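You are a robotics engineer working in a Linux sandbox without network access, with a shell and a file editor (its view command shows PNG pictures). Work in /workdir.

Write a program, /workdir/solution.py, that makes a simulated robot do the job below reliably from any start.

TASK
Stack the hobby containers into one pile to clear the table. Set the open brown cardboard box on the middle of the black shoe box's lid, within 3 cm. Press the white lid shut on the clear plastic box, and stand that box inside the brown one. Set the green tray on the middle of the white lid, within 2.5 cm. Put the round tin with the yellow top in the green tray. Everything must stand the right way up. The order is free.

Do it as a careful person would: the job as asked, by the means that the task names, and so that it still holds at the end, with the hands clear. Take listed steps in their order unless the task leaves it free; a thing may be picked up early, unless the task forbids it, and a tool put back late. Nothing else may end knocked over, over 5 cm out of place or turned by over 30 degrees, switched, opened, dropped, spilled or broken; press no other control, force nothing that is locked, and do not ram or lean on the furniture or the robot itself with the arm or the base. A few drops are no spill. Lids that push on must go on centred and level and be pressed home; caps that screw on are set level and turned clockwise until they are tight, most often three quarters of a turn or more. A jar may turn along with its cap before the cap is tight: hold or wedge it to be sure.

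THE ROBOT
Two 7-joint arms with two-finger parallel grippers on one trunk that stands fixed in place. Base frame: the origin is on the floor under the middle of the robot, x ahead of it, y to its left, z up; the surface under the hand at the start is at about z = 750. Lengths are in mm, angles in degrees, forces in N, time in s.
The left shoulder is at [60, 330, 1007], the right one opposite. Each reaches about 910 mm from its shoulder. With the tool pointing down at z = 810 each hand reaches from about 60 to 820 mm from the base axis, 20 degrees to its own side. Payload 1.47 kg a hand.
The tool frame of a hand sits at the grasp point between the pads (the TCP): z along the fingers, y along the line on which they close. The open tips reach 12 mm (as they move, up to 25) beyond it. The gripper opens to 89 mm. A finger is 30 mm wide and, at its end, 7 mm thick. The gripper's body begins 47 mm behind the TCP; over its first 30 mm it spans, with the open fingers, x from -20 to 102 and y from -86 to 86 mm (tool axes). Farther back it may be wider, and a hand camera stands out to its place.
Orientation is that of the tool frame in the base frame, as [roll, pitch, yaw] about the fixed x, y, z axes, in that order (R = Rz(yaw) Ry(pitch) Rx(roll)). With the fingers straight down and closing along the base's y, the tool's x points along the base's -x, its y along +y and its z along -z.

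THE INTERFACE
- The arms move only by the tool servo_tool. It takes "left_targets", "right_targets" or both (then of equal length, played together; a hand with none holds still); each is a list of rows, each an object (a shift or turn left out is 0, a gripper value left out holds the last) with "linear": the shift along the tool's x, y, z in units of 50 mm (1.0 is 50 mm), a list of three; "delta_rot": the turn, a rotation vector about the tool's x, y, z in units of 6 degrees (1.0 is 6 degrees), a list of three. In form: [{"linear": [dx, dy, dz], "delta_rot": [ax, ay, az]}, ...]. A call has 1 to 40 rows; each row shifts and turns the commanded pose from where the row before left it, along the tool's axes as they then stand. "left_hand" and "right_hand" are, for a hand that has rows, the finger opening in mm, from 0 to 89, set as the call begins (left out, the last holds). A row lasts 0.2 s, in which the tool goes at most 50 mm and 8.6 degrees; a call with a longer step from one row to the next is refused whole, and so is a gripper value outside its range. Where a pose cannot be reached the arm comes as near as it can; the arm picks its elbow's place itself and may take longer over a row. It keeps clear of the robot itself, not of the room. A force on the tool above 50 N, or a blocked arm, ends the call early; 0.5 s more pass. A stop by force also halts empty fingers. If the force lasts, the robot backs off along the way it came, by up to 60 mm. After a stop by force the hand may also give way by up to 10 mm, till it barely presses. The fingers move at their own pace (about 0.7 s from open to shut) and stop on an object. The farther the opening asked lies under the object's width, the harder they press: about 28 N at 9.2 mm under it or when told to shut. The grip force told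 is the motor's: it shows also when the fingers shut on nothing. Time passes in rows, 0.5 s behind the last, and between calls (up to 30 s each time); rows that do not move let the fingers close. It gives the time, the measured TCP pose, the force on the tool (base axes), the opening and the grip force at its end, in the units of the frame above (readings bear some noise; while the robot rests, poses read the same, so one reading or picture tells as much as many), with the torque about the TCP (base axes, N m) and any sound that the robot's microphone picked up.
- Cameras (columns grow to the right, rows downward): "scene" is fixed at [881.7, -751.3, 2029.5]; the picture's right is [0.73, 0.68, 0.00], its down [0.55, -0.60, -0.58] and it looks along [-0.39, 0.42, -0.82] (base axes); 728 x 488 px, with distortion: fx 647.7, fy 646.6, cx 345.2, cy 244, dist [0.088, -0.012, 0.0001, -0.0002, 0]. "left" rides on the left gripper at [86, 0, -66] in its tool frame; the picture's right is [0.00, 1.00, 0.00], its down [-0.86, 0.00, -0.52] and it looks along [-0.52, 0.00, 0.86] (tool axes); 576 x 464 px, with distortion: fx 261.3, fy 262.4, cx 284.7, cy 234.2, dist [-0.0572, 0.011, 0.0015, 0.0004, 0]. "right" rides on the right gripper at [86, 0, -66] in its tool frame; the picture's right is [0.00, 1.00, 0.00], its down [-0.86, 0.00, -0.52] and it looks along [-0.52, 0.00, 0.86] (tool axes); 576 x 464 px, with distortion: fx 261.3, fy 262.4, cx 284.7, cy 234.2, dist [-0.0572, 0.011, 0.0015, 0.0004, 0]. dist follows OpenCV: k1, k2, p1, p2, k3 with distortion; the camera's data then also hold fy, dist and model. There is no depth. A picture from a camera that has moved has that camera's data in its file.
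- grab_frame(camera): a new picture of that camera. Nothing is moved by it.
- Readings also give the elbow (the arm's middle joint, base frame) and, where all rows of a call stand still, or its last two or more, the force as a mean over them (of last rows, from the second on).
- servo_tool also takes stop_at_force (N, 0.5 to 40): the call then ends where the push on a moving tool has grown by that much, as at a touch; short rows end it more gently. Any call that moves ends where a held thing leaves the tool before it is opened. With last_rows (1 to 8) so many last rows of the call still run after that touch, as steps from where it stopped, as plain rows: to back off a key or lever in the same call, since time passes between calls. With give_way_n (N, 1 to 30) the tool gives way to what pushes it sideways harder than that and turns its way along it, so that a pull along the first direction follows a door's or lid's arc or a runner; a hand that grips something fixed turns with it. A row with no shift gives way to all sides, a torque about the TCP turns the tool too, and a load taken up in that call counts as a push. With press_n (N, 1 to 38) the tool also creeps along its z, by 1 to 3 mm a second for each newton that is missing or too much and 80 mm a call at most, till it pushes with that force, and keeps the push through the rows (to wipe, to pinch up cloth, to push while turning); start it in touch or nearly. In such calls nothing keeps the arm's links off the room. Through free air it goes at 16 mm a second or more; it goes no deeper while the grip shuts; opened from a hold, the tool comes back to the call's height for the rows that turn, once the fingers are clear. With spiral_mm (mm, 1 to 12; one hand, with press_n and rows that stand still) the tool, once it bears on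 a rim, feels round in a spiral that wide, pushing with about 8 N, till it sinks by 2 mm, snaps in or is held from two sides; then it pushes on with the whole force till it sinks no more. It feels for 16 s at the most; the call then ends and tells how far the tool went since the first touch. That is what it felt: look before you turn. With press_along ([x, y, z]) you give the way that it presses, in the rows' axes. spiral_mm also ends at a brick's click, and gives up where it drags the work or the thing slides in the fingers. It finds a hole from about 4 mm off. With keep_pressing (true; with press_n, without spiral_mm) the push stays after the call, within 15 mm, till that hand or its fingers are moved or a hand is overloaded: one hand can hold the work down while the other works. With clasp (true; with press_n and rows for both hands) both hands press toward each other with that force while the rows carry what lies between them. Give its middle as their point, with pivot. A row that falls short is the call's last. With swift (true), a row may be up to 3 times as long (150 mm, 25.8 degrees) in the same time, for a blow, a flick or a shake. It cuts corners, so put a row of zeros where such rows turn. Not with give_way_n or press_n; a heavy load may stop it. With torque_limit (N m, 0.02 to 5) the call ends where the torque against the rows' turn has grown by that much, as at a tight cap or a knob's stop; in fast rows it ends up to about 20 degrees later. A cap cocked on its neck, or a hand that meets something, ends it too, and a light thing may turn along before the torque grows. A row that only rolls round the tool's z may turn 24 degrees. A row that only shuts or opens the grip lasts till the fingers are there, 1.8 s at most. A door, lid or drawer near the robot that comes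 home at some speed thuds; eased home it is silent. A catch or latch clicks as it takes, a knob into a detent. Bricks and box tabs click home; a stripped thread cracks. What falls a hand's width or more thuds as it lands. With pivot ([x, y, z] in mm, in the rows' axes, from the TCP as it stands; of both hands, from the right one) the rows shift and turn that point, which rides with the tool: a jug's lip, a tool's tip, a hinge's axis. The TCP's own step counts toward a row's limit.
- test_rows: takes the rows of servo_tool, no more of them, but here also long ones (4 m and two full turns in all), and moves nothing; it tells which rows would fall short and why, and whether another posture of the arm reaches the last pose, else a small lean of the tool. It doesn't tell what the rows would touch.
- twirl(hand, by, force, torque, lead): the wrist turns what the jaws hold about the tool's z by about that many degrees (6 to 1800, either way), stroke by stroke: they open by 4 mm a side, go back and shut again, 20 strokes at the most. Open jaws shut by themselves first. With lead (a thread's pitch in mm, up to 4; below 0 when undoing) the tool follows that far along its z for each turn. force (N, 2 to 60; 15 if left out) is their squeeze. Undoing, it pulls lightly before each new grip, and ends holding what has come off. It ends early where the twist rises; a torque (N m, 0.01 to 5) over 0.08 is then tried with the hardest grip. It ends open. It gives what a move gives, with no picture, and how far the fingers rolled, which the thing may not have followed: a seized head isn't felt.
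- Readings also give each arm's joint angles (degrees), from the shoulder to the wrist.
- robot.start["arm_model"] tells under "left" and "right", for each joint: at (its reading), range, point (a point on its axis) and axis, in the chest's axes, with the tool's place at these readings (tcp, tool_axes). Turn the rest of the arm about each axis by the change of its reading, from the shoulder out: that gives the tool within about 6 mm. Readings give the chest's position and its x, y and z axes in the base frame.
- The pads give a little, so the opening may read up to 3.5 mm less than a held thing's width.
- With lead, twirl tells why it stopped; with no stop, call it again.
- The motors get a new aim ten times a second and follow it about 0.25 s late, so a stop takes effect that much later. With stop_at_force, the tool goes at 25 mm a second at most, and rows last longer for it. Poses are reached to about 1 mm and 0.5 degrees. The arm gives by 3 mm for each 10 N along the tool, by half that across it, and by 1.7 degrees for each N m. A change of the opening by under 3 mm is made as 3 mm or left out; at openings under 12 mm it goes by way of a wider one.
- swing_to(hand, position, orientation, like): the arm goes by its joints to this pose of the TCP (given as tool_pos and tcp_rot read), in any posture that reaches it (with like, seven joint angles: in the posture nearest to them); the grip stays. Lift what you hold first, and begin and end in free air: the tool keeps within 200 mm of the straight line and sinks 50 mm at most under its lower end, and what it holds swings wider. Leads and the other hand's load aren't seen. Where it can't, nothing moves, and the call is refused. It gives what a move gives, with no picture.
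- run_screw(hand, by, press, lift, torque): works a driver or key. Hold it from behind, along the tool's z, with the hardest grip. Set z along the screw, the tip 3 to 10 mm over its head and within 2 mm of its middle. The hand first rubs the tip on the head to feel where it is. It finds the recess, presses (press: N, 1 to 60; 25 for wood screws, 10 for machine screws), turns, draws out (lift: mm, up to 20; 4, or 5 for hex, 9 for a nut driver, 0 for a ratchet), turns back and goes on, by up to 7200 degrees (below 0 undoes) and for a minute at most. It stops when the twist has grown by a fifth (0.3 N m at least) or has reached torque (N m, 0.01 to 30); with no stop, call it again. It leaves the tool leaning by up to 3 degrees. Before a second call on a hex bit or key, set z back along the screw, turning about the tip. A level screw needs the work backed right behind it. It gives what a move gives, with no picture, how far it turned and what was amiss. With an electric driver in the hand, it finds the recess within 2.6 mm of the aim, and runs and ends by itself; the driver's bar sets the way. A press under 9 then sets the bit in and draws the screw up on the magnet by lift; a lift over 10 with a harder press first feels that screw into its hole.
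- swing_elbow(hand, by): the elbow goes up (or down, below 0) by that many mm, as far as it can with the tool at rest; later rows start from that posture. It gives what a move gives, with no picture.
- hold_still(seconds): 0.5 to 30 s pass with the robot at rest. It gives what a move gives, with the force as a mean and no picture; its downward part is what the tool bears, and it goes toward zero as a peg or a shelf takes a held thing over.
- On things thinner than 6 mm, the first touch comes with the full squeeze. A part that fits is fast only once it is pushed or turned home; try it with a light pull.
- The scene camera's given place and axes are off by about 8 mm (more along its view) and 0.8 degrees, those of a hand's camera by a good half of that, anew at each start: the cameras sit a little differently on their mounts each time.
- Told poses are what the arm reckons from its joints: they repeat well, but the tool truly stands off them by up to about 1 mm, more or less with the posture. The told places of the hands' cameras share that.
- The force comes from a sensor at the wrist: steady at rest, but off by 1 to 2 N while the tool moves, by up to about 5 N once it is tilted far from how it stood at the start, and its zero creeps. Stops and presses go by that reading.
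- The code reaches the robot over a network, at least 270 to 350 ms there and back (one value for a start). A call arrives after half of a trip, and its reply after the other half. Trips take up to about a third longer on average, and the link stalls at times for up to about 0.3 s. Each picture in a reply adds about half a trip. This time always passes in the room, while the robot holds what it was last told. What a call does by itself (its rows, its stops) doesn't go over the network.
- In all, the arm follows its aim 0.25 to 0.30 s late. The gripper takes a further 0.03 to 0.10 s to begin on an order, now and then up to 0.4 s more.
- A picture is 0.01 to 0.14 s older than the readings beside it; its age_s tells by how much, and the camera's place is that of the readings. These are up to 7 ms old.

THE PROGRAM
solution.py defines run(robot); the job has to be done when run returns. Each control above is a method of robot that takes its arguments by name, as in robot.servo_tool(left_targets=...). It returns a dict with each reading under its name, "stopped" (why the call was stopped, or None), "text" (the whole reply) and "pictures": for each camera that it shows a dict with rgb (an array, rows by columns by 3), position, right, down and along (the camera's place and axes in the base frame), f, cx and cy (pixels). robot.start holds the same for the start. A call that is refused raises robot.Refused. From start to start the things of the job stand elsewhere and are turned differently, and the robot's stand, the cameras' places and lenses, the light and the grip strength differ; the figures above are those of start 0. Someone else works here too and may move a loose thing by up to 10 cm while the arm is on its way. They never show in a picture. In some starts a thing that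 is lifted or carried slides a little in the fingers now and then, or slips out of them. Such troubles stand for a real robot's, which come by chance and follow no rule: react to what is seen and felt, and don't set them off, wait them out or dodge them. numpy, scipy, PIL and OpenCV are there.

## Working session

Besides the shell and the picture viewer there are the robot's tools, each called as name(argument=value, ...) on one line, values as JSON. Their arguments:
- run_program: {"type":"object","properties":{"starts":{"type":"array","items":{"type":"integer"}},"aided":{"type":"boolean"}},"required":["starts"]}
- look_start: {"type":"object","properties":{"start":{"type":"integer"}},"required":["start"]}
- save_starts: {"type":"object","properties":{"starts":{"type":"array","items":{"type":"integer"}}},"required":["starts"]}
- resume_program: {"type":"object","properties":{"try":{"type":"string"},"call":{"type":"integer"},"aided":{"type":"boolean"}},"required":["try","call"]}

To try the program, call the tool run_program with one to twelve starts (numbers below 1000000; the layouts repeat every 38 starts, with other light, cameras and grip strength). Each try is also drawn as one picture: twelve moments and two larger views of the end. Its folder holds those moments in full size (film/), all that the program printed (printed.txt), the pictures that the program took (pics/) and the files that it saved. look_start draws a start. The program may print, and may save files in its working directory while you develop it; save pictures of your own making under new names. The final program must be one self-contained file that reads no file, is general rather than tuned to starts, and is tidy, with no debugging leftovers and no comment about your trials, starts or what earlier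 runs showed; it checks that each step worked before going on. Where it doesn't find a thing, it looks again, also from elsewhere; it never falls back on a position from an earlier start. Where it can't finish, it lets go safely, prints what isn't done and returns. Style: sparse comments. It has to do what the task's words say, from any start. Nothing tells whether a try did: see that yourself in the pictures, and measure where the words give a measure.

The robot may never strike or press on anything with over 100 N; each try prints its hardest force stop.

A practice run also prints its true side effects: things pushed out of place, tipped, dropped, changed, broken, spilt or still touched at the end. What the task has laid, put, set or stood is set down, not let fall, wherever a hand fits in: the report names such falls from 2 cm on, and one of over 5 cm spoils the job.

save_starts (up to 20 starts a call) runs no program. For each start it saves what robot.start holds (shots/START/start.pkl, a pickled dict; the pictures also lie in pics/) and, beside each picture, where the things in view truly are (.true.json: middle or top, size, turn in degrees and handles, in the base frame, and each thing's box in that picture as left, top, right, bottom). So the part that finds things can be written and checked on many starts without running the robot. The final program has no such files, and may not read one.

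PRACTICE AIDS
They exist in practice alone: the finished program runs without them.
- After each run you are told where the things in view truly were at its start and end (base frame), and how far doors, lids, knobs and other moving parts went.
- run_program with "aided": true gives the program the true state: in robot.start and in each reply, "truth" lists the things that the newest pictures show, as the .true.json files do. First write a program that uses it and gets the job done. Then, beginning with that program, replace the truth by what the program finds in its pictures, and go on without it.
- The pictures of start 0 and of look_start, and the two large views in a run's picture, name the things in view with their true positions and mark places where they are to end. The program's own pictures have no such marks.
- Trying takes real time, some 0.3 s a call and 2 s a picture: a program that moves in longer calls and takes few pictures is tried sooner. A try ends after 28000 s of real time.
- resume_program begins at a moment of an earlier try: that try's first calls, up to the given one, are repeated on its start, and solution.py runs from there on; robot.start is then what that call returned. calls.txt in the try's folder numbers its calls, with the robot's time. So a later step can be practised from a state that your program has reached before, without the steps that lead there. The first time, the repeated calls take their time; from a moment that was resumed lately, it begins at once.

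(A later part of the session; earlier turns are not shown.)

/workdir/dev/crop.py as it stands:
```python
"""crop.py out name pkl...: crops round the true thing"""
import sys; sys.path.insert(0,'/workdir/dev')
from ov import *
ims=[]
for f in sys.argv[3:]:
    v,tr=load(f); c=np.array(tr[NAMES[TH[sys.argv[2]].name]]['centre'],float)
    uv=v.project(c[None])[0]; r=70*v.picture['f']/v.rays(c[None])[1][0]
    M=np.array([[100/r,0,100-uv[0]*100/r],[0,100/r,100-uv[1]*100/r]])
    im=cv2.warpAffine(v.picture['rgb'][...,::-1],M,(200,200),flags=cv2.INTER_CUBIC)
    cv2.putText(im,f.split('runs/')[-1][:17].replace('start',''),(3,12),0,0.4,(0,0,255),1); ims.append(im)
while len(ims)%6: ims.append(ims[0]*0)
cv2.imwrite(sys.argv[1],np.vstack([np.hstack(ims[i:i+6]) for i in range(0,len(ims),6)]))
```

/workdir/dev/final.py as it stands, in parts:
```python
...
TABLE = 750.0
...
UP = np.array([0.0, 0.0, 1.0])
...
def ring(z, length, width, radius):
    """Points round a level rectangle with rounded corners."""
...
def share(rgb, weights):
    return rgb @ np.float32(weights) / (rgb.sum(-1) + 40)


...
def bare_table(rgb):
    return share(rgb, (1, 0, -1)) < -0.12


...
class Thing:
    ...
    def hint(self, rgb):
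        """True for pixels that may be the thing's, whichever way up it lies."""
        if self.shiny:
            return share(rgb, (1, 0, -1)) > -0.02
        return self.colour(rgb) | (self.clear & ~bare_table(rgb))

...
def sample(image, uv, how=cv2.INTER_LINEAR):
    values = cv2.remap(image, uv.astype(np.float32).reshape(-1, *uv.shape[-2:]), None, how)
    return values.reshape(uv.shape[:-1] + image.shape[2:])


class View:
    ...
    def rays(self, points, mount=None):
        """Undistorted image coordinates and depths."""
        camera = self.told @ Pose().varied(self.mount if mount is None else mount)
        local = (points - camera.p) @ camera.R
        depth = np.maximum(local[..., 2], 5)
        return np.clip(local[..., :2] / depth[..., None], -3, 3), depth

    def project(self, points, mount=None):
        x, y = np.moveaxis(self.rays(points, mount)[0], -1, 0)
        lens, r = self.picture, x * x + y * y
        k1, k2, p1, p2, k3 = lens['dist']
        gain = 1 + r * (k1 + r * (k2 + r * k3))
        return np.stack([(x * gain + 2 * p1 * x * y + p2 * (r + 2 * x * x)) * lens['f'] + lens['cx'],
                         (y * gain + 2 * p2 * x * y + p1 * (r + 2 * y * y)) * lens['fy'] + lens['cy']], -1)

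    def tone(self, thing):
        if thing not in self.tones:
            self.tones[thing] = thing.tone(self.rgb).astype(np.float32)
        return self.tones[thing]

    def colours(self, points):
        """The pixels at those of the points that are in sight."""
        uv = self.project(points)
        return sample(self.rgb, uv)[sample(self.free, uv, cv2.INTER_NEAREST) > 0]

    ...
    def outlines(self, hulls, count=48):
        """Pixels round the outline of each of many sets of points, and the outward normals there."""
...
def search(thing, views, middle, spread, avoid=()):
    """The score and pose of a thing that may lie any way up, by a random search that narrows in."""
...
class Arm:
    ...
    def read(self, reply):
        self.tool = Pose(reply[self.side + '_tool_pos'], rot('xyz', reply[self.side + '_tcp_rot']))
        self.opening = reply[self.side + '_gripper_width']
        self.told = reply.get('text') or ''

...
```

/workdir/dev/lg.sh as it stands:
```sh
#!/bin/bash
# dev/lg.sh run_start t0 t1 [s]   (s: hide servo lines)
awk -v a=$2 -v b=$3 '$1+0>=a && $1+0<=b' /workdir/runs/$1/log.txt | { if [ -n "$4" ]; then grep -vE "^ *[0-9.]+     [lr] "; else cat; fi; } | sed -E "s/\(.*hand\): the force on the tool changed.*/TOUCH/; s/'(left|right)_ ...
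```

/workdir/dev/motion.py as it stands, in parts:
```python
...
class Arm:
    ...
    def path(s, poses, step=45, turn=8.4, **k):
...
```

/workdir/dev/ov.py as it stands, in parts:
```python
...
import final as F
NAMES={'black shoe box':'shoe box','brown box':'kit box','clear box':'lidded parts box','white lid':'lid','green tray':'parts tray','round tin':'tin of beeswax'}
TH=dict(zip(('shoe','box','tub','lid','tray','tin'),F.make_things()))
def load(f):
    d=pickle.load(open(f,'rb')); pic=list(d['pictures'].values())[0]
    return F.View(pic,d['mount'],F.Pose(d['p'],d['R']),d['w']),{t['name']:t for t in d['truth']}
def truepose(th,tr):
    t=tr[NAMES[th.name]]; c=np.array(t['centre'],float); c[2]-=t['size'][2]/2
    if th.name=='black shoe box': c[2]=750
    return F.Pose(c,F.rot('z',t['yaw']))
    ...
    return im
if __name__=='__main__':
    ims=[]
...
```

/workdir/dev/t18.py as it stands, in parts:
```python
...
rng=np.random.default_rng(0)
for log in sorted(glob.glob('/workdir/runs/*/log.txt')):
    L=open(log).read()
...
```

View /tmp/a.png

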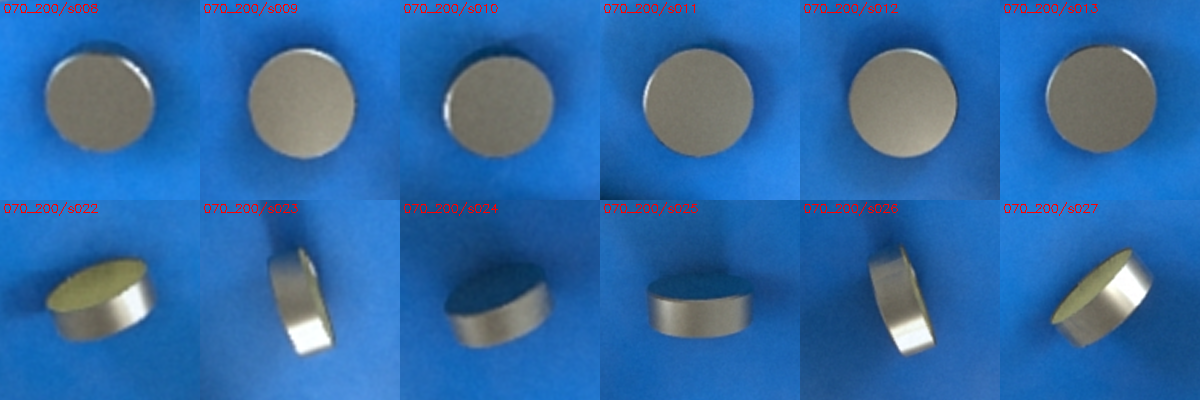

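```bash
cd /workdir && for t in "1222 1245" "1290 1307" "1355 1375"; do dev/lg.sh 032_start2 $t | tail -7 | cut -c1-150; echo; done; dev/lg.sh 069_start200 320 354 | cut -c1-150; echo;  dev/lg.sh 070_start200 410 444 | cut -c1-150; echo; dev/lg.sh 070_start200 485 515 | cut -c1-150
```

```text
1230.5 l 2 [656.5, 241.9, 839.3] [179.2, 24.2, -5.4] F [-0.9, 0.3, -1.0] w 88.5 
1235.2 l 19 {'saf': 3} [626.4, 244.3, 772.3] [179.5, 24.7, -5.4] F [-1.1, 0.9, -0.7] w 88.5 
1237.0 l 3 {h: 60.0} [626.4, 244.1, 772.7] [179.4, 24.6, -5.4] F [-1.11, 0.31, -0.39] w 74.5 
1238.7 l 4 [626.2, 244.0, 783.7] [179.5, 24.7, -5.4] F [-0.9, 0.2, -2.0] w 74.5 
1241.9 l 12 [625.1, 243.4, 939.2] [179.5, 24.5, -4.9] F [-0.6, 0.1, -1.5] w 74.5 
1244.5 l 24 [548.4, 315.0, 939.1] [-180.0, -14.3, -28.8] F [0.5, 0.5, -1.2] w 59.6 row 8 (left hand): the held thing left the tool; the commanded p ['
1244.5 SAY Trying again: the round tin slipped out.

1295.8 l 13 {h: 89.0} [626.8, 297.8, 838.1] [-179.8, 25.3, 12.9] F [-1.0, 0.2, -1.1] w 88.5 
1297.0 l 2 [627.6, 298.8, 838.3] [-179.8, 25.3, 12.9] F [-0.6, 0.2, -1.0] w 88.5 
1301.7 l 19 {'saf': 3} [597.0, 291.7, 770.4] [-179.8, 25.3, 12.9] F [-0.3, 0.2, -0.9] w 88.5 
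1303.3 l 3 {h: 60.0} [597.3, 291.6, 771.4] [-179.5, 24.9, 13.0] F [-0.67, 0.17, -0.24] w 74.5 
1305.0 l 4 [596.2, 291.6, 783.2] [-179.5, 24.9, 13.1] F [-0.7, 0.3, -2.2] w 74.5 
1306.7 l 5 [596.2, 292.4, 839.1] [-180.0, 25.1, 13.0] F [-0.7, -0.3, -1.1] w 59.6 row 5 (left hand): the held thing left the tool; the commanded p 
1306.7 SAY Trying again: the round tin slipped out.

1360.8 l 2 [539.8, 312.8, 825.4] [-178.9, -44.9, -16.0] F [2.3, -0.2, -1.3] w 88.5 
1365.5 l 19 {'saf': 3} [591.2, 300.1, 773.3] [-179.6, -44.7, -15.1] F [2.3, 0.2, -1.5] w 88.5 
1367.2 l 3 {h: 60.0} [590.7, 299.4, 774.2] [-179.7, -44.8, -15.0] F [1.49, -0.84, 0.21] w 74.8 
1368.8 l 4 [591.0, 300.1, 784.6] [-179.5, -44.7, -15.1] F [2.1, 0.0, -2.0] w 74.8 
1370.7 l 5 [590.5, 299.9, 840.5] [-179.5, -44.7, -15.5] F [2.3, -0.5, -2.1] w 74.8 
1374.4 l 15 [434.0, 378.9, 835.4] [-179.6, 45.0, 0.4] F [-1.3, 0.4, -1.4] w 59.6 row 15 (left hand): the held thing left the tool; the commanded 
1374.4 SAY Trying again: the round tin slipped out.

 320.6 r 12 [339.7, -450.0, 1099.7] [179.8, -0.2, -0.1] F [0.4, 0.0, 0.0] w 88.4 
 320.6 OPTION left 332 lean 45.7 cost 14.0 land 90.0 lean 45.0 [463.6, 283.7, 790.0] z 990.0
 320.6 CAN True
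 326.7 l 17 {h: 89.0} [564.8, 263.4, 829.7] [176.7, -45.6, -40.9] F [0.5, 1.7, 2.2] w 88.4 
 327.9 l 2 [567.1, 266.1, 829.5] [176.7, -45.6, -40.8] F [0.6, 2.0, 2.1] w 88.4 
 332.5 l 19 {'saf': 3} [604.7, 228.9, 777.3] [176.7, -45.6, -40.8] F [0.1, 2.0, 2.1] w 88.4 
 334.2 l 3 {h: 60.0} [604.6, 228.8, 777.7] [176.8, -45.6, -40.9] F [0.04, 2.18, 2.57] w 75.1 
 335.8 l 4 [604.1, 229.0, 789.2] [176.7, -45.6, -40.8] F [0.5, 2.6, 1.2] w 75.1 
 339.6 l 15 [605.2, 226.8, 989.8] [176.7, -45.6, -40.8] F [0.4, 2.1, 0.8] w 75.1 
 345.7 l 26 [463.6, 283.3, 834.8] [-179.8, 44.8, 15.4] F [0.0, 0.5, -1.6] w 75.1 
 349.9 l 24 {'saf': 2} [463.5, 283.2, 790.8] [-179.8, 44.8, 15.4] F [-0.6, 0.2, 0.0] w 75.1 row 17 TOUCH
 351.6 l 3 {h: 89.0} [463.5, 283.4, 790.8] [179.7, 45.1, 15.0] F [-0.42, 0.09, -0.59] w 88.8 
 353.7 l 6 [514.5, 297.1, 844.2] [179.7, 45.1, 15.0] F [0.0, 0.5, -0.8] w 88.8 
 353.7 LETGO

 413.3 r 12 [339.7, -450.9, 1099.9] [180.0, -0.2, 0.2] F [-0.3, -0.1, -0.1] w 88.4 
 413.3 OPTION left 304 lean 24.9 cost 14.0 land 90.0 lean 65.0 [438.4, 411.5, 789.2] z 839.2
 413.3 CAN True
 419.0 l 14 {h: 89.0} [586.3, 264.7, 836.5] [-179.6, 25.4, -7.9] F [-0.1, -0.1, -0.9] w 88.4 
 420.2 l 2 [587.1, 264.4, 837.2] [-179.8, 24.8, -8.0] F [0.0, -0.1, -0.9] w 88.4 
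 424.9 l 19 {'saf': 3} [556.1, 269.5, 769.6] [-179.2, 24.6, -7.8] F [0.1, 0.5, -0.9] w 88.4 
 426.8 l 3 {h: 60.0} [556.5, 268.0, 772.7] [-179.4, 24.8, -8.0] F [0.26, -1.35, 2.52] w 74.8 
 428.4 l 4 [556.6, 269.2, 781.7] [-179.3, 24.9, -7.9] F [0.1, 0.0, -1.7] w 74.8 
 429.6 l 2 {'saf': 12} [555.8, 267.8, 785.6] [-179.3, 24.9, -7.9] F [-0.1, 0.3, -2.1] w 74.8 
 431.5 l 5 [556.8, 268.4, 839.1] [-179.3, 24.9, -7.9] F [0.4, 0.1, -1.9] w 74.8 
 436.2 l 19 [438.9, 412.8, 833.6] [-179.9, -65.2, -60.2] F [0.5, 3.0, 1.4] w 74.8 
 440.4 l 24 {'saf': 2} [439.1, 411.9, 789.0] [-179.8, -65.2, -60.3] F [0.6, 2.8, 2.4] w 74.8 row 17 TOUCH
 442.1 l 3 {h: 89.0} [439.1, 411.9, 789.0] [-179.8, -65.2, -60.3] F [0.51, 2.78, 2.39] w 88.8 

 487.2 r 12 [340.1, -449.1, 1099.7] [179.9, 0.2, 0.2] F [-0.3, -0.1, -0.3] w 88.4 
 487.2 OPTION left 69 lean 29.4 cost 14.0 land 0.0 lean 60.0 [414.3, 262.5, 775.0] z 838.0
 487.2 CAN True
 492.7 l 16 {h: 89.0} [467.2, 358.6, 852.9] [-170.4, 28.1, -54.1] F [0.6, -0.1, -0.7] w 88.8 
 494.0 l 2 [468.1, 359.1, 852.8] [-170.2, 27.7, -54.0] F [0.4, -0.2, -0.6] w 88.8 
 498.7 l 19 {'saf': 3} [457.7, 394.0, 788.7] [-170.2, 27.7, -53.5] F [0.0, 0.2, -0.2] w 88.8 
 500.4 l 3 {h: 60.0} [457.8, 393.9, 788.9] [-170.2, 27.7, -53.5] F [0.1, 0.23, 0.25] w 74.4 
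 502.0 l 4 [457.7, 394.6, 800.1] [-170.2, 27.7, -53.5] F [0.2, 0.1, -1.5] w 74.4 
 503.7 l 4 [458.0, 394.3, 838.8] [-169.9, 27.9, -53.7] F [0.2, 0.2, -1.4] w 74.4 
 507.5 l 15 [414.3, 262.5, 819.6] [179.5, -60.0, -74.5] F [0.1, 1.9, 1.2] w 74.4 
 511.6 l 24 {'saf': 2} [414.6, 261.1, 777.9] [179.4, -59.9, -74.5] F [0.2, 2.2, 1.2] w 74.4 row 16 TOUCH
 513.2 l 3 {h: 89.0} [414.6, 261.3, 777.8] [-179.9, -60.3, -75.0] F [-0.01, 2.28, 2.14] w 88.4 
```

```bash
cd /workdir && cat > dev/t19.py <<'EOF'
import sys,glob; sys.path.insert(0,'/workdir/dev')
from ov import *
from itertools import product
def feats(c):
    r,g,b=c.T; s=c.sum(1)+40
    return np.c_[(r-g)/s,(g-b)/s]
def show(c): 
    f=feats(c); return ' '.join('%5.2f'%x for x in np.percentile(f,[5,50,95],axis=0).T.ravel())+' '+str(np.median(c,0).round().astype(int))
for d in sorted(glob.glob('runs/066_*')+glob.glob('runs/040_*')):
    fs=sorted(glob.glob(d+'/s*_inspect.pkl')); v,tr=load(fs[-1])
    box=truepose(TH['box'],tr); tin=truepose(TH['tin'],tr)
    pts=box@F.ring(20,196,211,0); pts=np.vstack([np.linspace(pts[i],pts[(i+1)%4],60) for i in range(4)])
    pts=np.vstack([pts,pts-[0,0,15],pts+[0,0,10]]); c=v.colours(pts); c=c[F.share(c,(1,0,-1))>0.05]
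    y=v.colours(tin@np.vstack([F.ring(24,k,k,k/2) for k in (20,40,60)]))
    print(d[-3:],'brown',show(c),'| yellow',show(y))
EOF
python dev/t19.py
```

```text
100 brown  0.05  0.09  0.13  0.07  0.08  0.10 [70 52 34] | yellow  0.07  0.07  0.07  0.18  0.18  0.18 [177 146  69]
101 brown  0.04  0.08  0.12  0.05  0.08  0.10 [105  85  63] | yellow  0.07  0.07  0.08  0.16  0.17  0.17 [235 194  99]
102 brown  0.06  0.09  0.12  0.06  0.07  0.09 [83 62 45] | yellow  0.07  0.08  0.08  0.17  0.17  0.17 [217 177  89]
103 brown  0.06  0.09  0.13  0.06  0.08  0.11 [79 59 40] | yellow  0.08  0.08  0.08  0.17  0.17  0.18 [200 161  78]
104 brown  0.04  0.08  0.10  0.06  0.08  0.10 [92 79 56] | yellow  0.06  0.06  0.06  0.17  0.18  0.18 [212 180  89]
105 brown  0.06  0.11  0.13  0.06  0.09  0.11 [78 56 37] | yellow  0.08  0.08  0.09  0.17  0.18  0.18 [176 141  67]
106 brown  0.06  0.11  0.14  0.05  0.08  0.10 [93 67 46] | yellow  0.09  0.09  0.09  0.16  0.17  0.17 [214 169  85]
107 brown  0.05  0.09  0.14  0.05  0.08  0.11 [68 49 35] | yellow  0.07  0.07  0.08  0.17  0.17  0.18 [160 131  63]
108 brown  0.06  0.10  0.14  0.07  0.09  0.11 [110  84  59] | yellow  0.08  0.08  0.08  0.18  0.18  0.19 [242 195  91]
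109 brown  0.06  0.08  0.12  0.06  0.08  0.10 [72 56 40] | yellow  0.06  0.07  0.07  0.17  0.17  0.18 [161 133  65]
110 brown  0.04  0.07  0.10  0.05  0.07  0.09 [97 77 59] | yellow  0.06  0.06  0.06  0.16  0.17  0.17 [219 186  97]
t26 brown  0.04  0.10  0.14  0.05  0.09  0.12 [81 59 39] | yellow  0.09  0.10  0.10  0.18  0.19  0.19 [200 155  68]
200 brown  0.04  0.07  0.10  0.06  0.08  0.10 [80 66 49] | yellow  0.06  0.06  0.06  0.16  0.17  0.17 [205 175  91]
201 brown  0.05  0.09  0.12  0.05  0.09  0.11 [72 55 37] | yellow  0.07  0.07  0.08  0.17  0.17  0.18 [179 147  71]
202 brown  0.06  0.10  0.12  0.06  0.08  0.10 [88 64 44] | yellow  0.08  0.08  0.09  0.17  0.17  0.18 [188 151  73]
203 brown  0.06  0.09  0.13  0.07  0.09  0.11 [85 65 44] | yellow  0.08  0.08  0.08  0.18  0.18  0.19 [196 159  73]
204 brown  0.03  0.07  0.10  0.05  0.08  0.10 [68 54 39] | yellow  0.05  0.05  0.06  0.16  0.16  0.17 [162 140  71]
205 brown  0.04  0.10  0.13  0.06  0.09  0.11 [68 48 30] | yellow  0.08  0.09  0.09  0.17  0.18  0.18 [164 130  60]
206 brown  0.06  0.10  0.14  0.05  0.08  0.10 [87 63 44] | yellow  0.09  0.09  0.10  0.17  0.17  0.18 [187 146  69]
207 brown  0.05  0.10  0.13  0.06  0.09  0.11 [67 49 32] | yellow  0.08  0.09  0.10  0.17  0.17  0.18 [150 119  54]
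208 brown  0.04  0.08  0.12  0.05  0.08  0.10 [88 71 55] | yellow  0.07  0.07  0.07  0.17  0.17  0.17 [205 171  85]
209 brown  0.06  0.10  0.13  0.06  0.08  0.10 [78 57 41] | yellow  0.07  0.08  0.08  0.17  0.17  0.17 [186 151  74]
210 brown  0.06  0.10  0.13  0.07  0.09  0.10 [67 49 33] | yellow  0.08  0.08  0.09  0.17  0.18  0.18 [175 139  65]
211 brown  0.04  0.08  0.10  0.06  0.08  0.10 [77 60 42] | yellow  0.06  0.07  0.07  0.17  0.17  0.18 [185 155  76]
```

```bash
cd /workdir && cat > dev/t20.py <<'EOF'
"""tin search: true score against best false score"""
import sys,glob,re,time; sys.path.insert(0,'/workdir/dev')
from ov import *
tin=TH['tin']
def cases(limit=5):
    for log in sorted(glob.glob('/workdir/runs/*/log.txt')):
        d=log[:-8]; seen=[]
        if '033_start8' in d: continue
        for m in re.finditer(r'SEARCH (\d+) round tin .*true t(\d+)',open(log).read()):
            k=int(m[1]); fs=[glob.glob(d+'/s%03d_*.pkl'%(k+i)) for i in range(3)]
            if k in seen or not all(fs): continue
            L=[load(f[0]) for f in fs]; views=[v for v,_ in L]; tr=L[-1][1]; c=np.array(tr['tin of beeswax']['centre'],float)
            tools=np.array([pickle.load(open(f[0],'rb'))['p'] for f in fs]); far=np.ptp(tools,axis=0).max()>100
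            mid=np.r_[tools[[0,2],:2].mean(0),860]
            if abs(mid-c)[:2].max()>(330 if far else 60): continue
            seen.append(k)
            if len(seen)>limit: break
            yield d[14:].replace('start',''),k,far,int(m[2]),views,mid,c,tr
def evaluate(C):
    for d,k,far,tilt,views,mid,c,tr in C:
        s,p=F.search(tin,views,c,12); e=np.linalg.norm(p@[0,0,12]-c)
        line='%s %3d %s t%3d z%d true %.2f e%4.1f t%3.0f'%(d,k,'far ' if far else 'near',tilt,c[2],s,e,p.tilt)
        if far:
            s2,p2=F.search(tin,views,mid,(330,330,120),[c]); s3,p3=F.search(tin,views,mid,(330,330,120))
            line+=' | false %.2f %s | free %.2f %s'%(s2,(p2@[0,0,12]).round(),s3,'HIT' if np.linalg.norm(p3@[0,0,12]-c)<30 else 'miss')
        print(line,flush=True)
if __name__=='__main__':
    t0=time.time(); evaluate([c for c in cases() if c[3]>10 or c[0] in('066_207',)]); print(time.time()-t0)
EOF
python dev/t20.py
```

```text
032_2  78 far  t180 z762 true 0.91 e 2.4 t  2 | false 0.61 [280. 283. 773.] | free 0.90 HIT
032_2  81 near t180 z762 true 0.89 e 2.9 t  0
032_2  86 far  t180 z762 true 0.88 e 3.7 t  0 | false 0.63 [523.  98. 929.] | free 0.86 HIT
032_2  89 near t180 z762 true 0.74 e 5.2 t180
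032_2  94 far  t180 z762 true 0.86 e 4.1 t179 | false 0.69 [510.  90. 905.] | free 0.85 HIT
033_4  87 far  t 90 z910 true 0.59 e10.2 t 71 | false 0.63 [237.  81. 779.] | free 0.62 miss
033_4  95 far  t 90 z910 true 0.61 e 2.4 t 90 | false 0.58 [349.  60. 897.] | free 0.60 miss
033_4 101 far  t 90 z910 true 0.60 e10.9 t111 | false 0.61 [350.  66. 914.] | free 0.61 miss
033_4 104 near t 90 z910 true 0.73 e 4.8 t 85
033_4 109 far  t 90 z910 true 0.64 e 7.3 t105 | false 0.57 [244.  98. 793.] | free 0.61 HIT
033_6 117 far  t 14 z962 true 1.00 e 2.2 t168 | false 0.59 [325.  67. 854.] | free 1.00 HIT
033_6 120 near t 14 z962 true 1.00 e 1.4 t167
066_207 108 far  t  0 z762 true 1.00 e 2.4 t  3 | false 0.53 [479. 143. 841.] | free 1.00 HIT
066_207 111 near t  0 z762 true 1.00 e 2.6 t  1
069_200   8 far  t 90 z787 true 0.56 e 4.6 t 96 | false 0.49 [291. 198. 778.] | free 0.54 HIT
069_200  11 far  t 90 z787 true 0.59 e 5.4 t 97 | false 0.62 [398.  87. 931.] | free 0.66 miss
069_200  26 far  t 90 z787 true 0.53 e 4.1 t 90 | false 0.49 [461. 127. 940.] | free 0.48 miss
070_200   8 far  t180 z762 true 0.63 e 1.5 t  6 | false 0.49 [563. 137. 871.] | free 0.66 HIT
070_200  11 near t180 z762 true 0.62 e 5.9 t179
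070_200  14 far  t180 z762 true 0.68 e 1.1 t173 | false 0.50 [564. 134. 866.] | free 0.69 HIT
58.76208758354187
```

```bash
cd /workdir && cat > dev/t21.py <<'EOF'
import sys; sys.path.insert(0,'/workdir/dev')
from t20 import *
from final import share,sample,UP,TABLE
var=sys.argv[1]
def brown(c): return (share(c,(1,-1.65,0.65))>0)&(share(c,(1,-1,0))>0.035)
def ok(c): return ~brown(c)&(share(c,(-1,2,-1))<0.17)
def contrast(inside,outside):
    step=tin.tone(inside)-tin.tone(outside)
    step=np.maximum(step*(tin.tone(inside)>0.2),(inside-outside)[...,0]/250)
    good=ok(inside)&(share(inside,(1,0,-1))>-0.12)
    if 'B' in var:
        blue=F.bare_table(outside)
        step=np.maximum(step,blue*(outside-inside)[...,2]/300-~blue)
        good|=blue&(inside[...,2]>60)&ok(inside)
    return np.clip(step/0.1,-1,1)*(0.2+0.8*good)
def agreement(thing, views, middles, turns, reach):
    corners = thing.body[::1 + len(thing.body) // 40] - thing.height / 2 * UP
    hulls = middles[:, None] + corners @ turns.transpose(0, 2, 1)
    score = -0.03 * np.maximum(0, TABLE - 3 - hulls[..., 2].min(1))
    upward = turns[:, 2] @ (corners / abs(corners).max(0)).T
    top = np.take_along_axis(hulls, upward.argmax(1)[:, None, None], 1)
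    keep=upward[..., None] > -0.1
    if 'F' in var: keep|=(abs(turns[:,2,2])<0.5)[:,None,None]
    if 'G' in var: keep=upward[..., None] > -0.55
    hulls = np.where(keep, hulls, top)
    for view in views:
        uv, normals = view.outlines(hulls)
        step = normals * np.maximum(1.2, reach * view.picture['f'] / view.rays(middles)[1])[:, None, None]
        c = contrast(sample(view.rgb, uv - step), sample(view.rgb, uv + step))
        score += np.where(sample(view.free, uv, cv2.INTER_NEAREST), c, 0.2).mean(1) / len(views)
        if 'T' in var:
            crest=(top[:,0]+middles)/2+UP*np.where(abs(turns[:,2,2])<0.5,15,3)[:,None]
            px=sample(view.rgb,view.project(crest))
            score-=0.3*~(ok(px)&(share(px,(1,0,-1))>-0.05)&(px[:,0]>60))/len(views)
    return score
F.agreement=agreement
tin.hint=lambda c: ok(c)&(share(c,(1,0,-1))>-0.04)&(c[...,0]>55)
C=[c for c in cases(9) if (c[0],c[1]) in {('032_2',89),('033_4',87),('033_4',95),('033_4',104),('033_6',117),('069_200',8),('069_200',11),('069_200',26),('070_200',8),('070_200',11),('070_200',22),('070_200',25)}]
print(var); evaluate(C)
EOF
(python dev/t21.py A > /tmp/A.txt; python dev/t21.py BT > /tmp/C.txt) & (python dev/t21.py BFT > /tmp/B.txt; python dev/t21.py BGT > /tmp/D.txt); wait; cat /tmp/[A-D].txt
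```

```text
A
032_2  89 near t180 z762 true 0.99 e 4.1 t  0
033_4  87 far  t 90 z910 true 0.56 e 2.0 t 94 | false 0.68 [694. 127. 811.] | free 0.68 miss
033_4  95 far  t 90 z910 true 0.55 e 3.2 t 95 | false 0.59 [698. 125. 803.] | free 0.53 miss
033_4 104 near t 90 z910 true 0.61 e 4.3 t 85
033_6 117 far  t 14 z962 true 1.00 e 2.1 t 11 | false 0.75 [682.  88. 793.] | free 1.00 HIT
069_200   8 far  t 90 z787 true 0.70 e 3.8 t 82 | false 0.52 [728. 105. 782.] | free 0.68 HIT
069_200  11 far  t 90 z787 true 0.79 e 4.4 t 80 | false 0.66 [411.  50. 941.] | free 0.78 HIT
069_200  26 far  t 90 z787 true 0.72 e 3.4 t 95 | false 0.59 [442. 145. 871.] | free 0.71 HIT
070_200   8 far  t180 z762 true 1.00 e 3.5 t  1 | false 0.59 [580.  32. 899.] | free 1.00 HIT
070_200  11 near t180 z762 true 1.00 e 3.1 t  0
070_200  22 far  t 90 z788 true 0.73 e 5.9 t 83 | false 0.57 [521. 136. 847.] | free 0.70 HIT
070_200  25 near t 90 z788 true 0.67 e 6.0 t 96
BFT
032_2  89 near t180 z762 true 0.50 e20.9 t164
033_4  87 far  t 90 z910 true 0.56 e13.9 t 72 | false 0.75 [762. 213. 770.] | free 0.76 miss
033_4  95 far  t 90 z910 true 0.56 e11.7 t 34 | false 0.61 [ 52. 269. 789.] | free 0.61 miss
033_4 104 near t 90 z910 true 0.61 e10.1 t 99
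033_6 117 far  t 14 z962 true 1.00 e 2.9 t169 | false 0.73 [687. 101. 786.] | free 1.00 HIT
069_200   8 far  t 90 z787 true 0.97 e 4.6 t 88 | false 0.62 [693. 357. 786.] | free 0.97 HIT
069_200  11 far  t 90 z787 true 0.87 e 5.2 t 90 | false 0.69 [784. 145. 787.] | free 0.87 HIT
069_200  26 far  t 90 z787 true 0.94 e 3.5 t 88 | false 0.57 [683. 395. 787.] | free 0.94 HIT
070_200   8 far  t180 z762 true 1.00 e 2.0 t177 | false 0.61 [725. 108. 785.] | free 1.00 HIT
070_200  11 near t180 z762 true 1.00 e 2.3 t  3
070_200  22 far  t 90 z788 true 0.92 e 2.7 t 91 | false 0.57 [708. 350. 778.] | free 0.92 HIT
070_200  25 near t 90 z788 true 0.86 e 2.0 t 90
BT
032_2  89 near t180 z762 true 0.50 e22.7 t 16
033_4  87 far  t 90 z910 true 0.57 e11.1 t 75 | false 0.76 [762. 213. 770.] | free 0.76 miss
033_4  95 far  t 90 z910 true 0.62 e14.1 t 68 | false 0.55 [100. 245. 778.] | free 0.55 miss
033_4 104 near t 90 z910 true 0.58 e11.0 t 89
033_6 117 far  t 14 z962 true 1.00 e 2.4 t 19 | false 0.75 [643.  77. 816.] | free 1.00 HIT
069_200   8 far  t 90 z787 true 0.95 e 2.9 t 78 | false 0.60 [727. 105. 784.] | free 0.94 HIT
069_200  11 far  t 90 z787 true 0.94 e 6.3 t102 | false 0.72 [749. 122. 803.] | free 0.94 HIT
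069_200  26 far  t 90 z787 true 0.94 e 2.9 t 82 | false 0.53 [703. 359. 785.] | free 0.94 HIT
070_200   8 far  t180 z762 true 1.00 e 2.0 t177 | false 0.60 [726. 103. 784.] | free 1.00 HIT
070_200  11 near t180 z762 true 1.00 e 2.3 t  3
070_200  22 far  t 90 z788 true 0.92 e 6.3 t 96 | false 0.61 [706. 353. 777.] | free 0.92 HIT
070_200  25 near t 90 z788 true 0.92 e 5.9 t 84
BGT
032_2  89 near t180 z762 true 0.50 e21.5 t165
033_4  87 far  t 90 z910 true 0.65 e13.9 t 74 | false 0.74 [762. 215. 769.] | free 0.75 miss
033_4  95 far  t 90 z910 true 0.58 e11.2 t109 | false 0.55 [ 52. 269. 787.] | free 0.55 miss
033_4 104 near t 90 z910 true 0.63 e13.5 t 72
033_6 117 far  t 14 z962 true 1.00 e 2.3 t164 | false 0.70 [713. 166. 768.] | free 1.00 HIT
069_200   8 far  t 90 z787 true 0.97 e 3.8 t 96 | false 0.60 [687. 357. 786.] | free 0.97 HIT
069_200  11 far  t 90 z787 true 0.90 e 6.3 t 94 | false 0.69 [726. 117. 819.] | free 0.90 HIT
069_200  26 far  t 90 z787 true 0.95 e 2.5 t 96 | false 0.54 [707. 378. 764.] | free 0.95 HIT
070_200   8 far  t180 z762 true 1.00 e 2.4 t178 | false 0.56 [718. 290. 889.] | free 1.00 HIT
070_200  11 near t180 z762 true 1.00 e 1.7 t  5
070_200  22 far  t 90 z788 true 0.88 e 5.6 t 83 | false 0.57 [704. 354. 780.] | free 0.87 HIT
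070_200  25 near t 90 z788 true 0.84 e 2.4 t 90
```

```bash
cd /workdir && python dev/crop.py /tmp/a.png tin runs/032_start2/s08[6-9]_* runs/032_start2/s09[01]_* runs/033_start4/s08[7-9]_* runs/033_start4/s09[5-7]_* runs/033_start4/s10[1-6]_*; python - <<'EOF'
import sys,glob; sys.path.insert(0,'/workdir/dev')
from ov import *
for f in sorted(glob.glob('runs/032_start2/s08[6-9]_*')+glob.glob('runs/032_start2/s09[01]_*')+glob.glob('runs/070_start200/s01[1-3]_*')):
    v,tr=load(f); c=np.array(tr['tin of beeswax']['centre'],float); print(f[5:23],v.colours(c+[[0,0,12],[0,20,12],[0,55,-12]]).round().tolist())
EOF
```

```text
032_start2/s086_su [[134.0, 117.0, 99.0], [134.0, 116.0, 98.0], [37.0, 136.0, 219.0]]
032_start2/s087_su [[221.0, 195.0, 165.0], [217.0, 191.0, 162.0], [60.0, 156.0, 241.0]]
032_start2/s088_su [[149.0, 138.0, 121.0], [151.0, 139.0, 123.0], [45.0, 133.0, 215.0]]
032_start2/s089_su [[161.0, 150.0, 132.0], [159.0, 146.0, 128.0], [47.0, 141.0, 228.0]]
032_start2/s090_su [[199.0, 174.0, 147.0], [186.0, 163.0, 138.0], [48.0, 134.0, 215.0]]
032_start2/s091_su [[121.0, 106.0, 90.0], [118.0, 102.0, 86.0], [34.0, 126.0, 205.0]]
070_start200/s011_ [[120.0, 120.0, 109.0], [121.0, 118.0, 108.0], [31.0, 118.0, 204.0]]
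070_start200/s012_ [[141.0, 137.0, 124.0], [131.0, 127.0, 114.0], [29.0, 106.0, 187.0]]
070_start200/s013_ [[110.0, 108.0, 97.0], [107.0, 105.0, 95.0], [24.0, 112.0, 198.0]]
```

View /tmp/a.png

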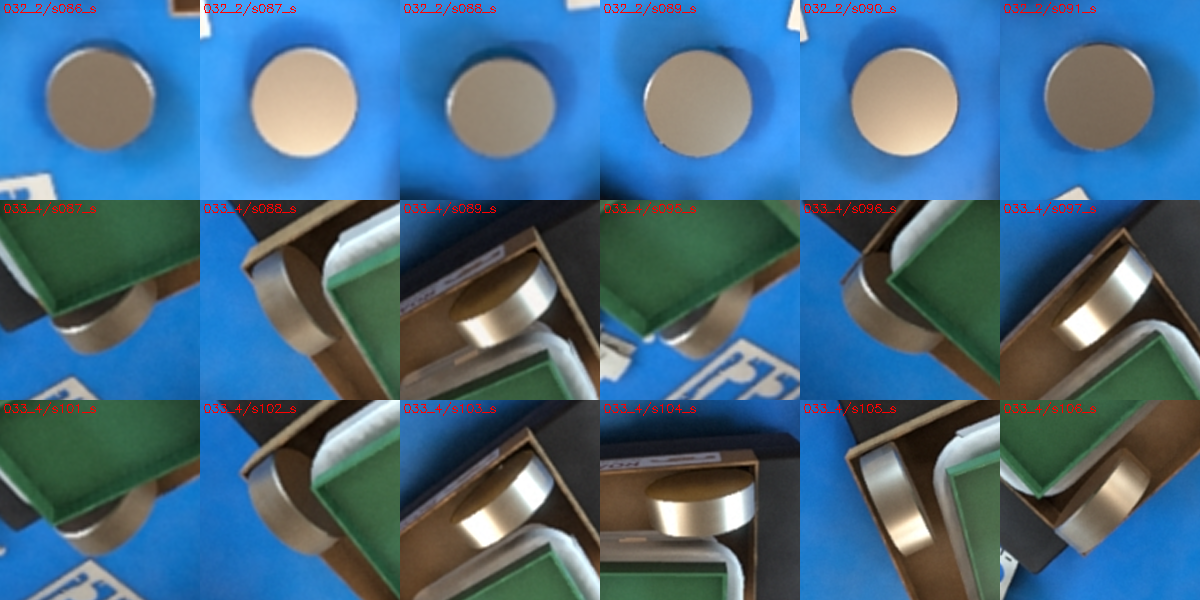

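```bash
cd /workdir && python - <<'EOF'
s=open('dev/t21.py').read()
s=s.replace("(share(c,(1,-1,0))>0.035)","(share(c,(1,0,-1))>0.125)")
s=s.replace("    return score\n","""        if 'M' in var:
            score-=0.3*~tin.hint(sample(view.rgb,view.project(middles+12*UP)))/len(views)
    return score
""")
s=s.replace("""    if 'B' in var:
""","""    if 'S' in var:
        step=np.maximum.reduce([(tin.tone(inside)-tin.tone(outside))*(tin.tone(inside)>0.2),(inside-outside)[...,0]/250,F.bare_table(outside)*(outside-inside)[...,2]/300]) 
        good=ok(inside)&(inside.max(-1)>60)
    if 'B' in var:
""")
open('dev/t21.py','w').write(s)
EOF
(python dev/t21.py BF > /tmp/A.txt; python dev/t21.py BFM > /tmp/C.txt) & (python dev/t21.py BFT > /tmp/B.txt; python dev/t21.py SFM > /tmp/D.txt); wait; cat /tmp/[A-D].txt
```

```text
BF
032_2  89 near t180 z762 true 1.00 e 3.2 t  2
033_4  87 far  t 90 z910 true 0.65 e15.8 t 60 | false 0.76 [762. 213. 769.] | free 0.76 miss
033_4  95 far  t 90 z910 true 0.65 e10.8 t144 | false 0.60 [ 52. 270. 788.] | free 0.65 HIT
033_4 104 near t 90 z910 true 0.71 e 9.2 t100
033_6 117 far  t 14 z962 true 1.00 e 2.1 t 13 | false 0.71 [713. 165. 769.] | free 1.00 HIT
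069_200   8 far  t 90 z787 true 0.97 e 4.5 t 92 | false 0.65 [705. 340. 782.] | free 0.97 HIT
069_200  11 far  t 90 z787 true 0.88 e 5.1 t 90 | false 0.68 [396.  72. 953.] | free 0.87 HIT
069_200  26 far  t 90 z787 true 0.94 e 3.2 t 92 | false 0.57 [699. 354. 776.] | free 0.94 HIT
070_200   8 far  t180 z762 true 1.00 e 3.3 t178 | false 0.63 [806. 218. 768.] | free 1.00 HIT
070_200  11 near t180 z762 true 1.00 e 1.9 t  2
070_200  22 far  t 90 z788 true 0.92 e 3.2 t 91 | false 0.62 [687. 370. 787.] | free 0.92 HIT
070_200  25 near t 90 z788 true 0.86 e 2.5 t 90
BFT
032_2  89 near t180 z762 true 1.00 e 3.4 t  3
033_4  87 far  t 90 z910 true 0.63 e11.0 t 70 | false 0.76 [762. 213. 770.] | free 0.75 miss
033_4  95 far  t 90 z910 true 0.65 e10.8 t144 | false 0.61 [ 56. 265. 796.] | free 0.61 miss
033_4 104 near t 90 z910 true 0.71 e 9.1 t 99
033_6 117 far  t 14 z962 true 1.00 e 2.4 t169 | false 0.75 [685.  94. 790.] | free 1.00 HIT
069_200   8 far  t 90 z787 true 0.97 e 4.6 t 88 | false 0.59 [717. 175. 882.] | free 0.97 HIT
069_200  11 far  t 90 z787 true 0.88 e 3.8 t 89 | false 0.68 [783. 144. 787.] | free 0.87 HIT
069_200  26 far  t 90 z787 true 0.94 e 3.5 t 88 | false 0.49 [649. 509. 786.] | free 0.93 HIT
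070_200   8 far  t180 z762 true 1.00 e 2.0 t177 | false 0.60 [715. 290. 887.] | free 1.00 HIT
070_200  11 near t180 z762 true 1.00 e 2.3 t  3
070_200  22 far  t 90 z788 true 0.92 e 2.7 t 91 | false 0.61 [705. 352. 776.] | free 0.92 HIT
070_200  25 near t 90 z788 true 0.86 e 2.0 t 90
BFM
032_2  89 near t180 z762 true 1.00 e 3.2 t  2
033_4  87 far  t 90 z910 true 0.55 e10.9 t142 | false 0.76 [761. 212. 771.] | free 0.76 miss
033_4  95 far  t 90 z910 true 0.62 e 9.7 t 36 | false 0.62 [ 55. 265. 793.] | free 0.61 miss
033_4 104 near t 90 z910 true 0.68 e 7.7 t 97
033_6 117 far  t 14 z962 true 1.00 e 2.1 t 13 | false 0.73 [683.  92. 794.] | free 1.00 HIT
069_200   8 far  t 90 z787 true 0.97 e 4.5 t 92 | false 0.57 [329. 194. 831.] | free 0.97 HIT
069_200  11 far  t 90 z787 true 0.88 e 4.1 t 91 | false 0.70 [774. 138. 788.] | free 0.88 HIT
069_200  26 far  t 90 z787 true 0.94 e 3.7 t 92 | false 0.53 [444. 302. 830.] | free 0.94 HIT
070_200   8 far  t180 z762 true 1.00 e 3.3 t178 | false 0.56 [711. 292. 893.] | free 1.00 HIT
070_200  11 near t180 z762 true 1.00 e 1.9 t  2
070_200  22 far  t 90 z788 true 0.92 e 3.4 t 91 | false 0.51 [316. 310. 789.] | free 0.92 HIT
070_200  25 near t 90 z788 true 0.86 e 1.9 t 90
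SFM
032_2  89 near t180 z762 true 1.00 e 3.2 t  2
033_4  87 far  t 90 z910 true 0.54 e10.9 t 39 | false 0.76 [763. 212. 769.] | free 0.76 miss
033_4  95 far  t 90 z910 true 0.61 e 9.7 t144 | false 0.61 [ 56. 264. 795.] | free 0.62 miss
033_4 104 near t 90 z910 true 0.68 e 7.5 t 97
033_6 117 far  t 14 z962 true 1.00 e 2.1 t167 | false 0.72 [712. 164. 769.] | free 1.00 HIT
069_200   8 far  t 90 z787 true 0.97 e 4.8 t 87 | false 0.61 [735. 122. 787.] | free 0.97 HIT
069_200  11 far  t 90 z787 true 0.88 e 4.0 t 90 | false 0.70 [782. 139. 790.] | free 0.88 HIT
069_200  26 far  t 90 z787 true 0.94 e 3.7 t 92 | false 0.53 [445. 300. 830.] | free 0.94 HIT
070_200   8 far  t180 z762 true 1.00 e 3.3 t178 | false 0.56 [402.  31. 922.] | free 1.00 HIT
070_200  11 near t180 z762 true 1.00 e 1.9 t  2
070_200  22 far  t 90 z788 true 0.92 e 3.4 t 91 | false 0.54 [710. 351. 771.] | free 0.92 HIT
070_200  25 near t 90 z788 true 0.86 e 1.9 t 90
```

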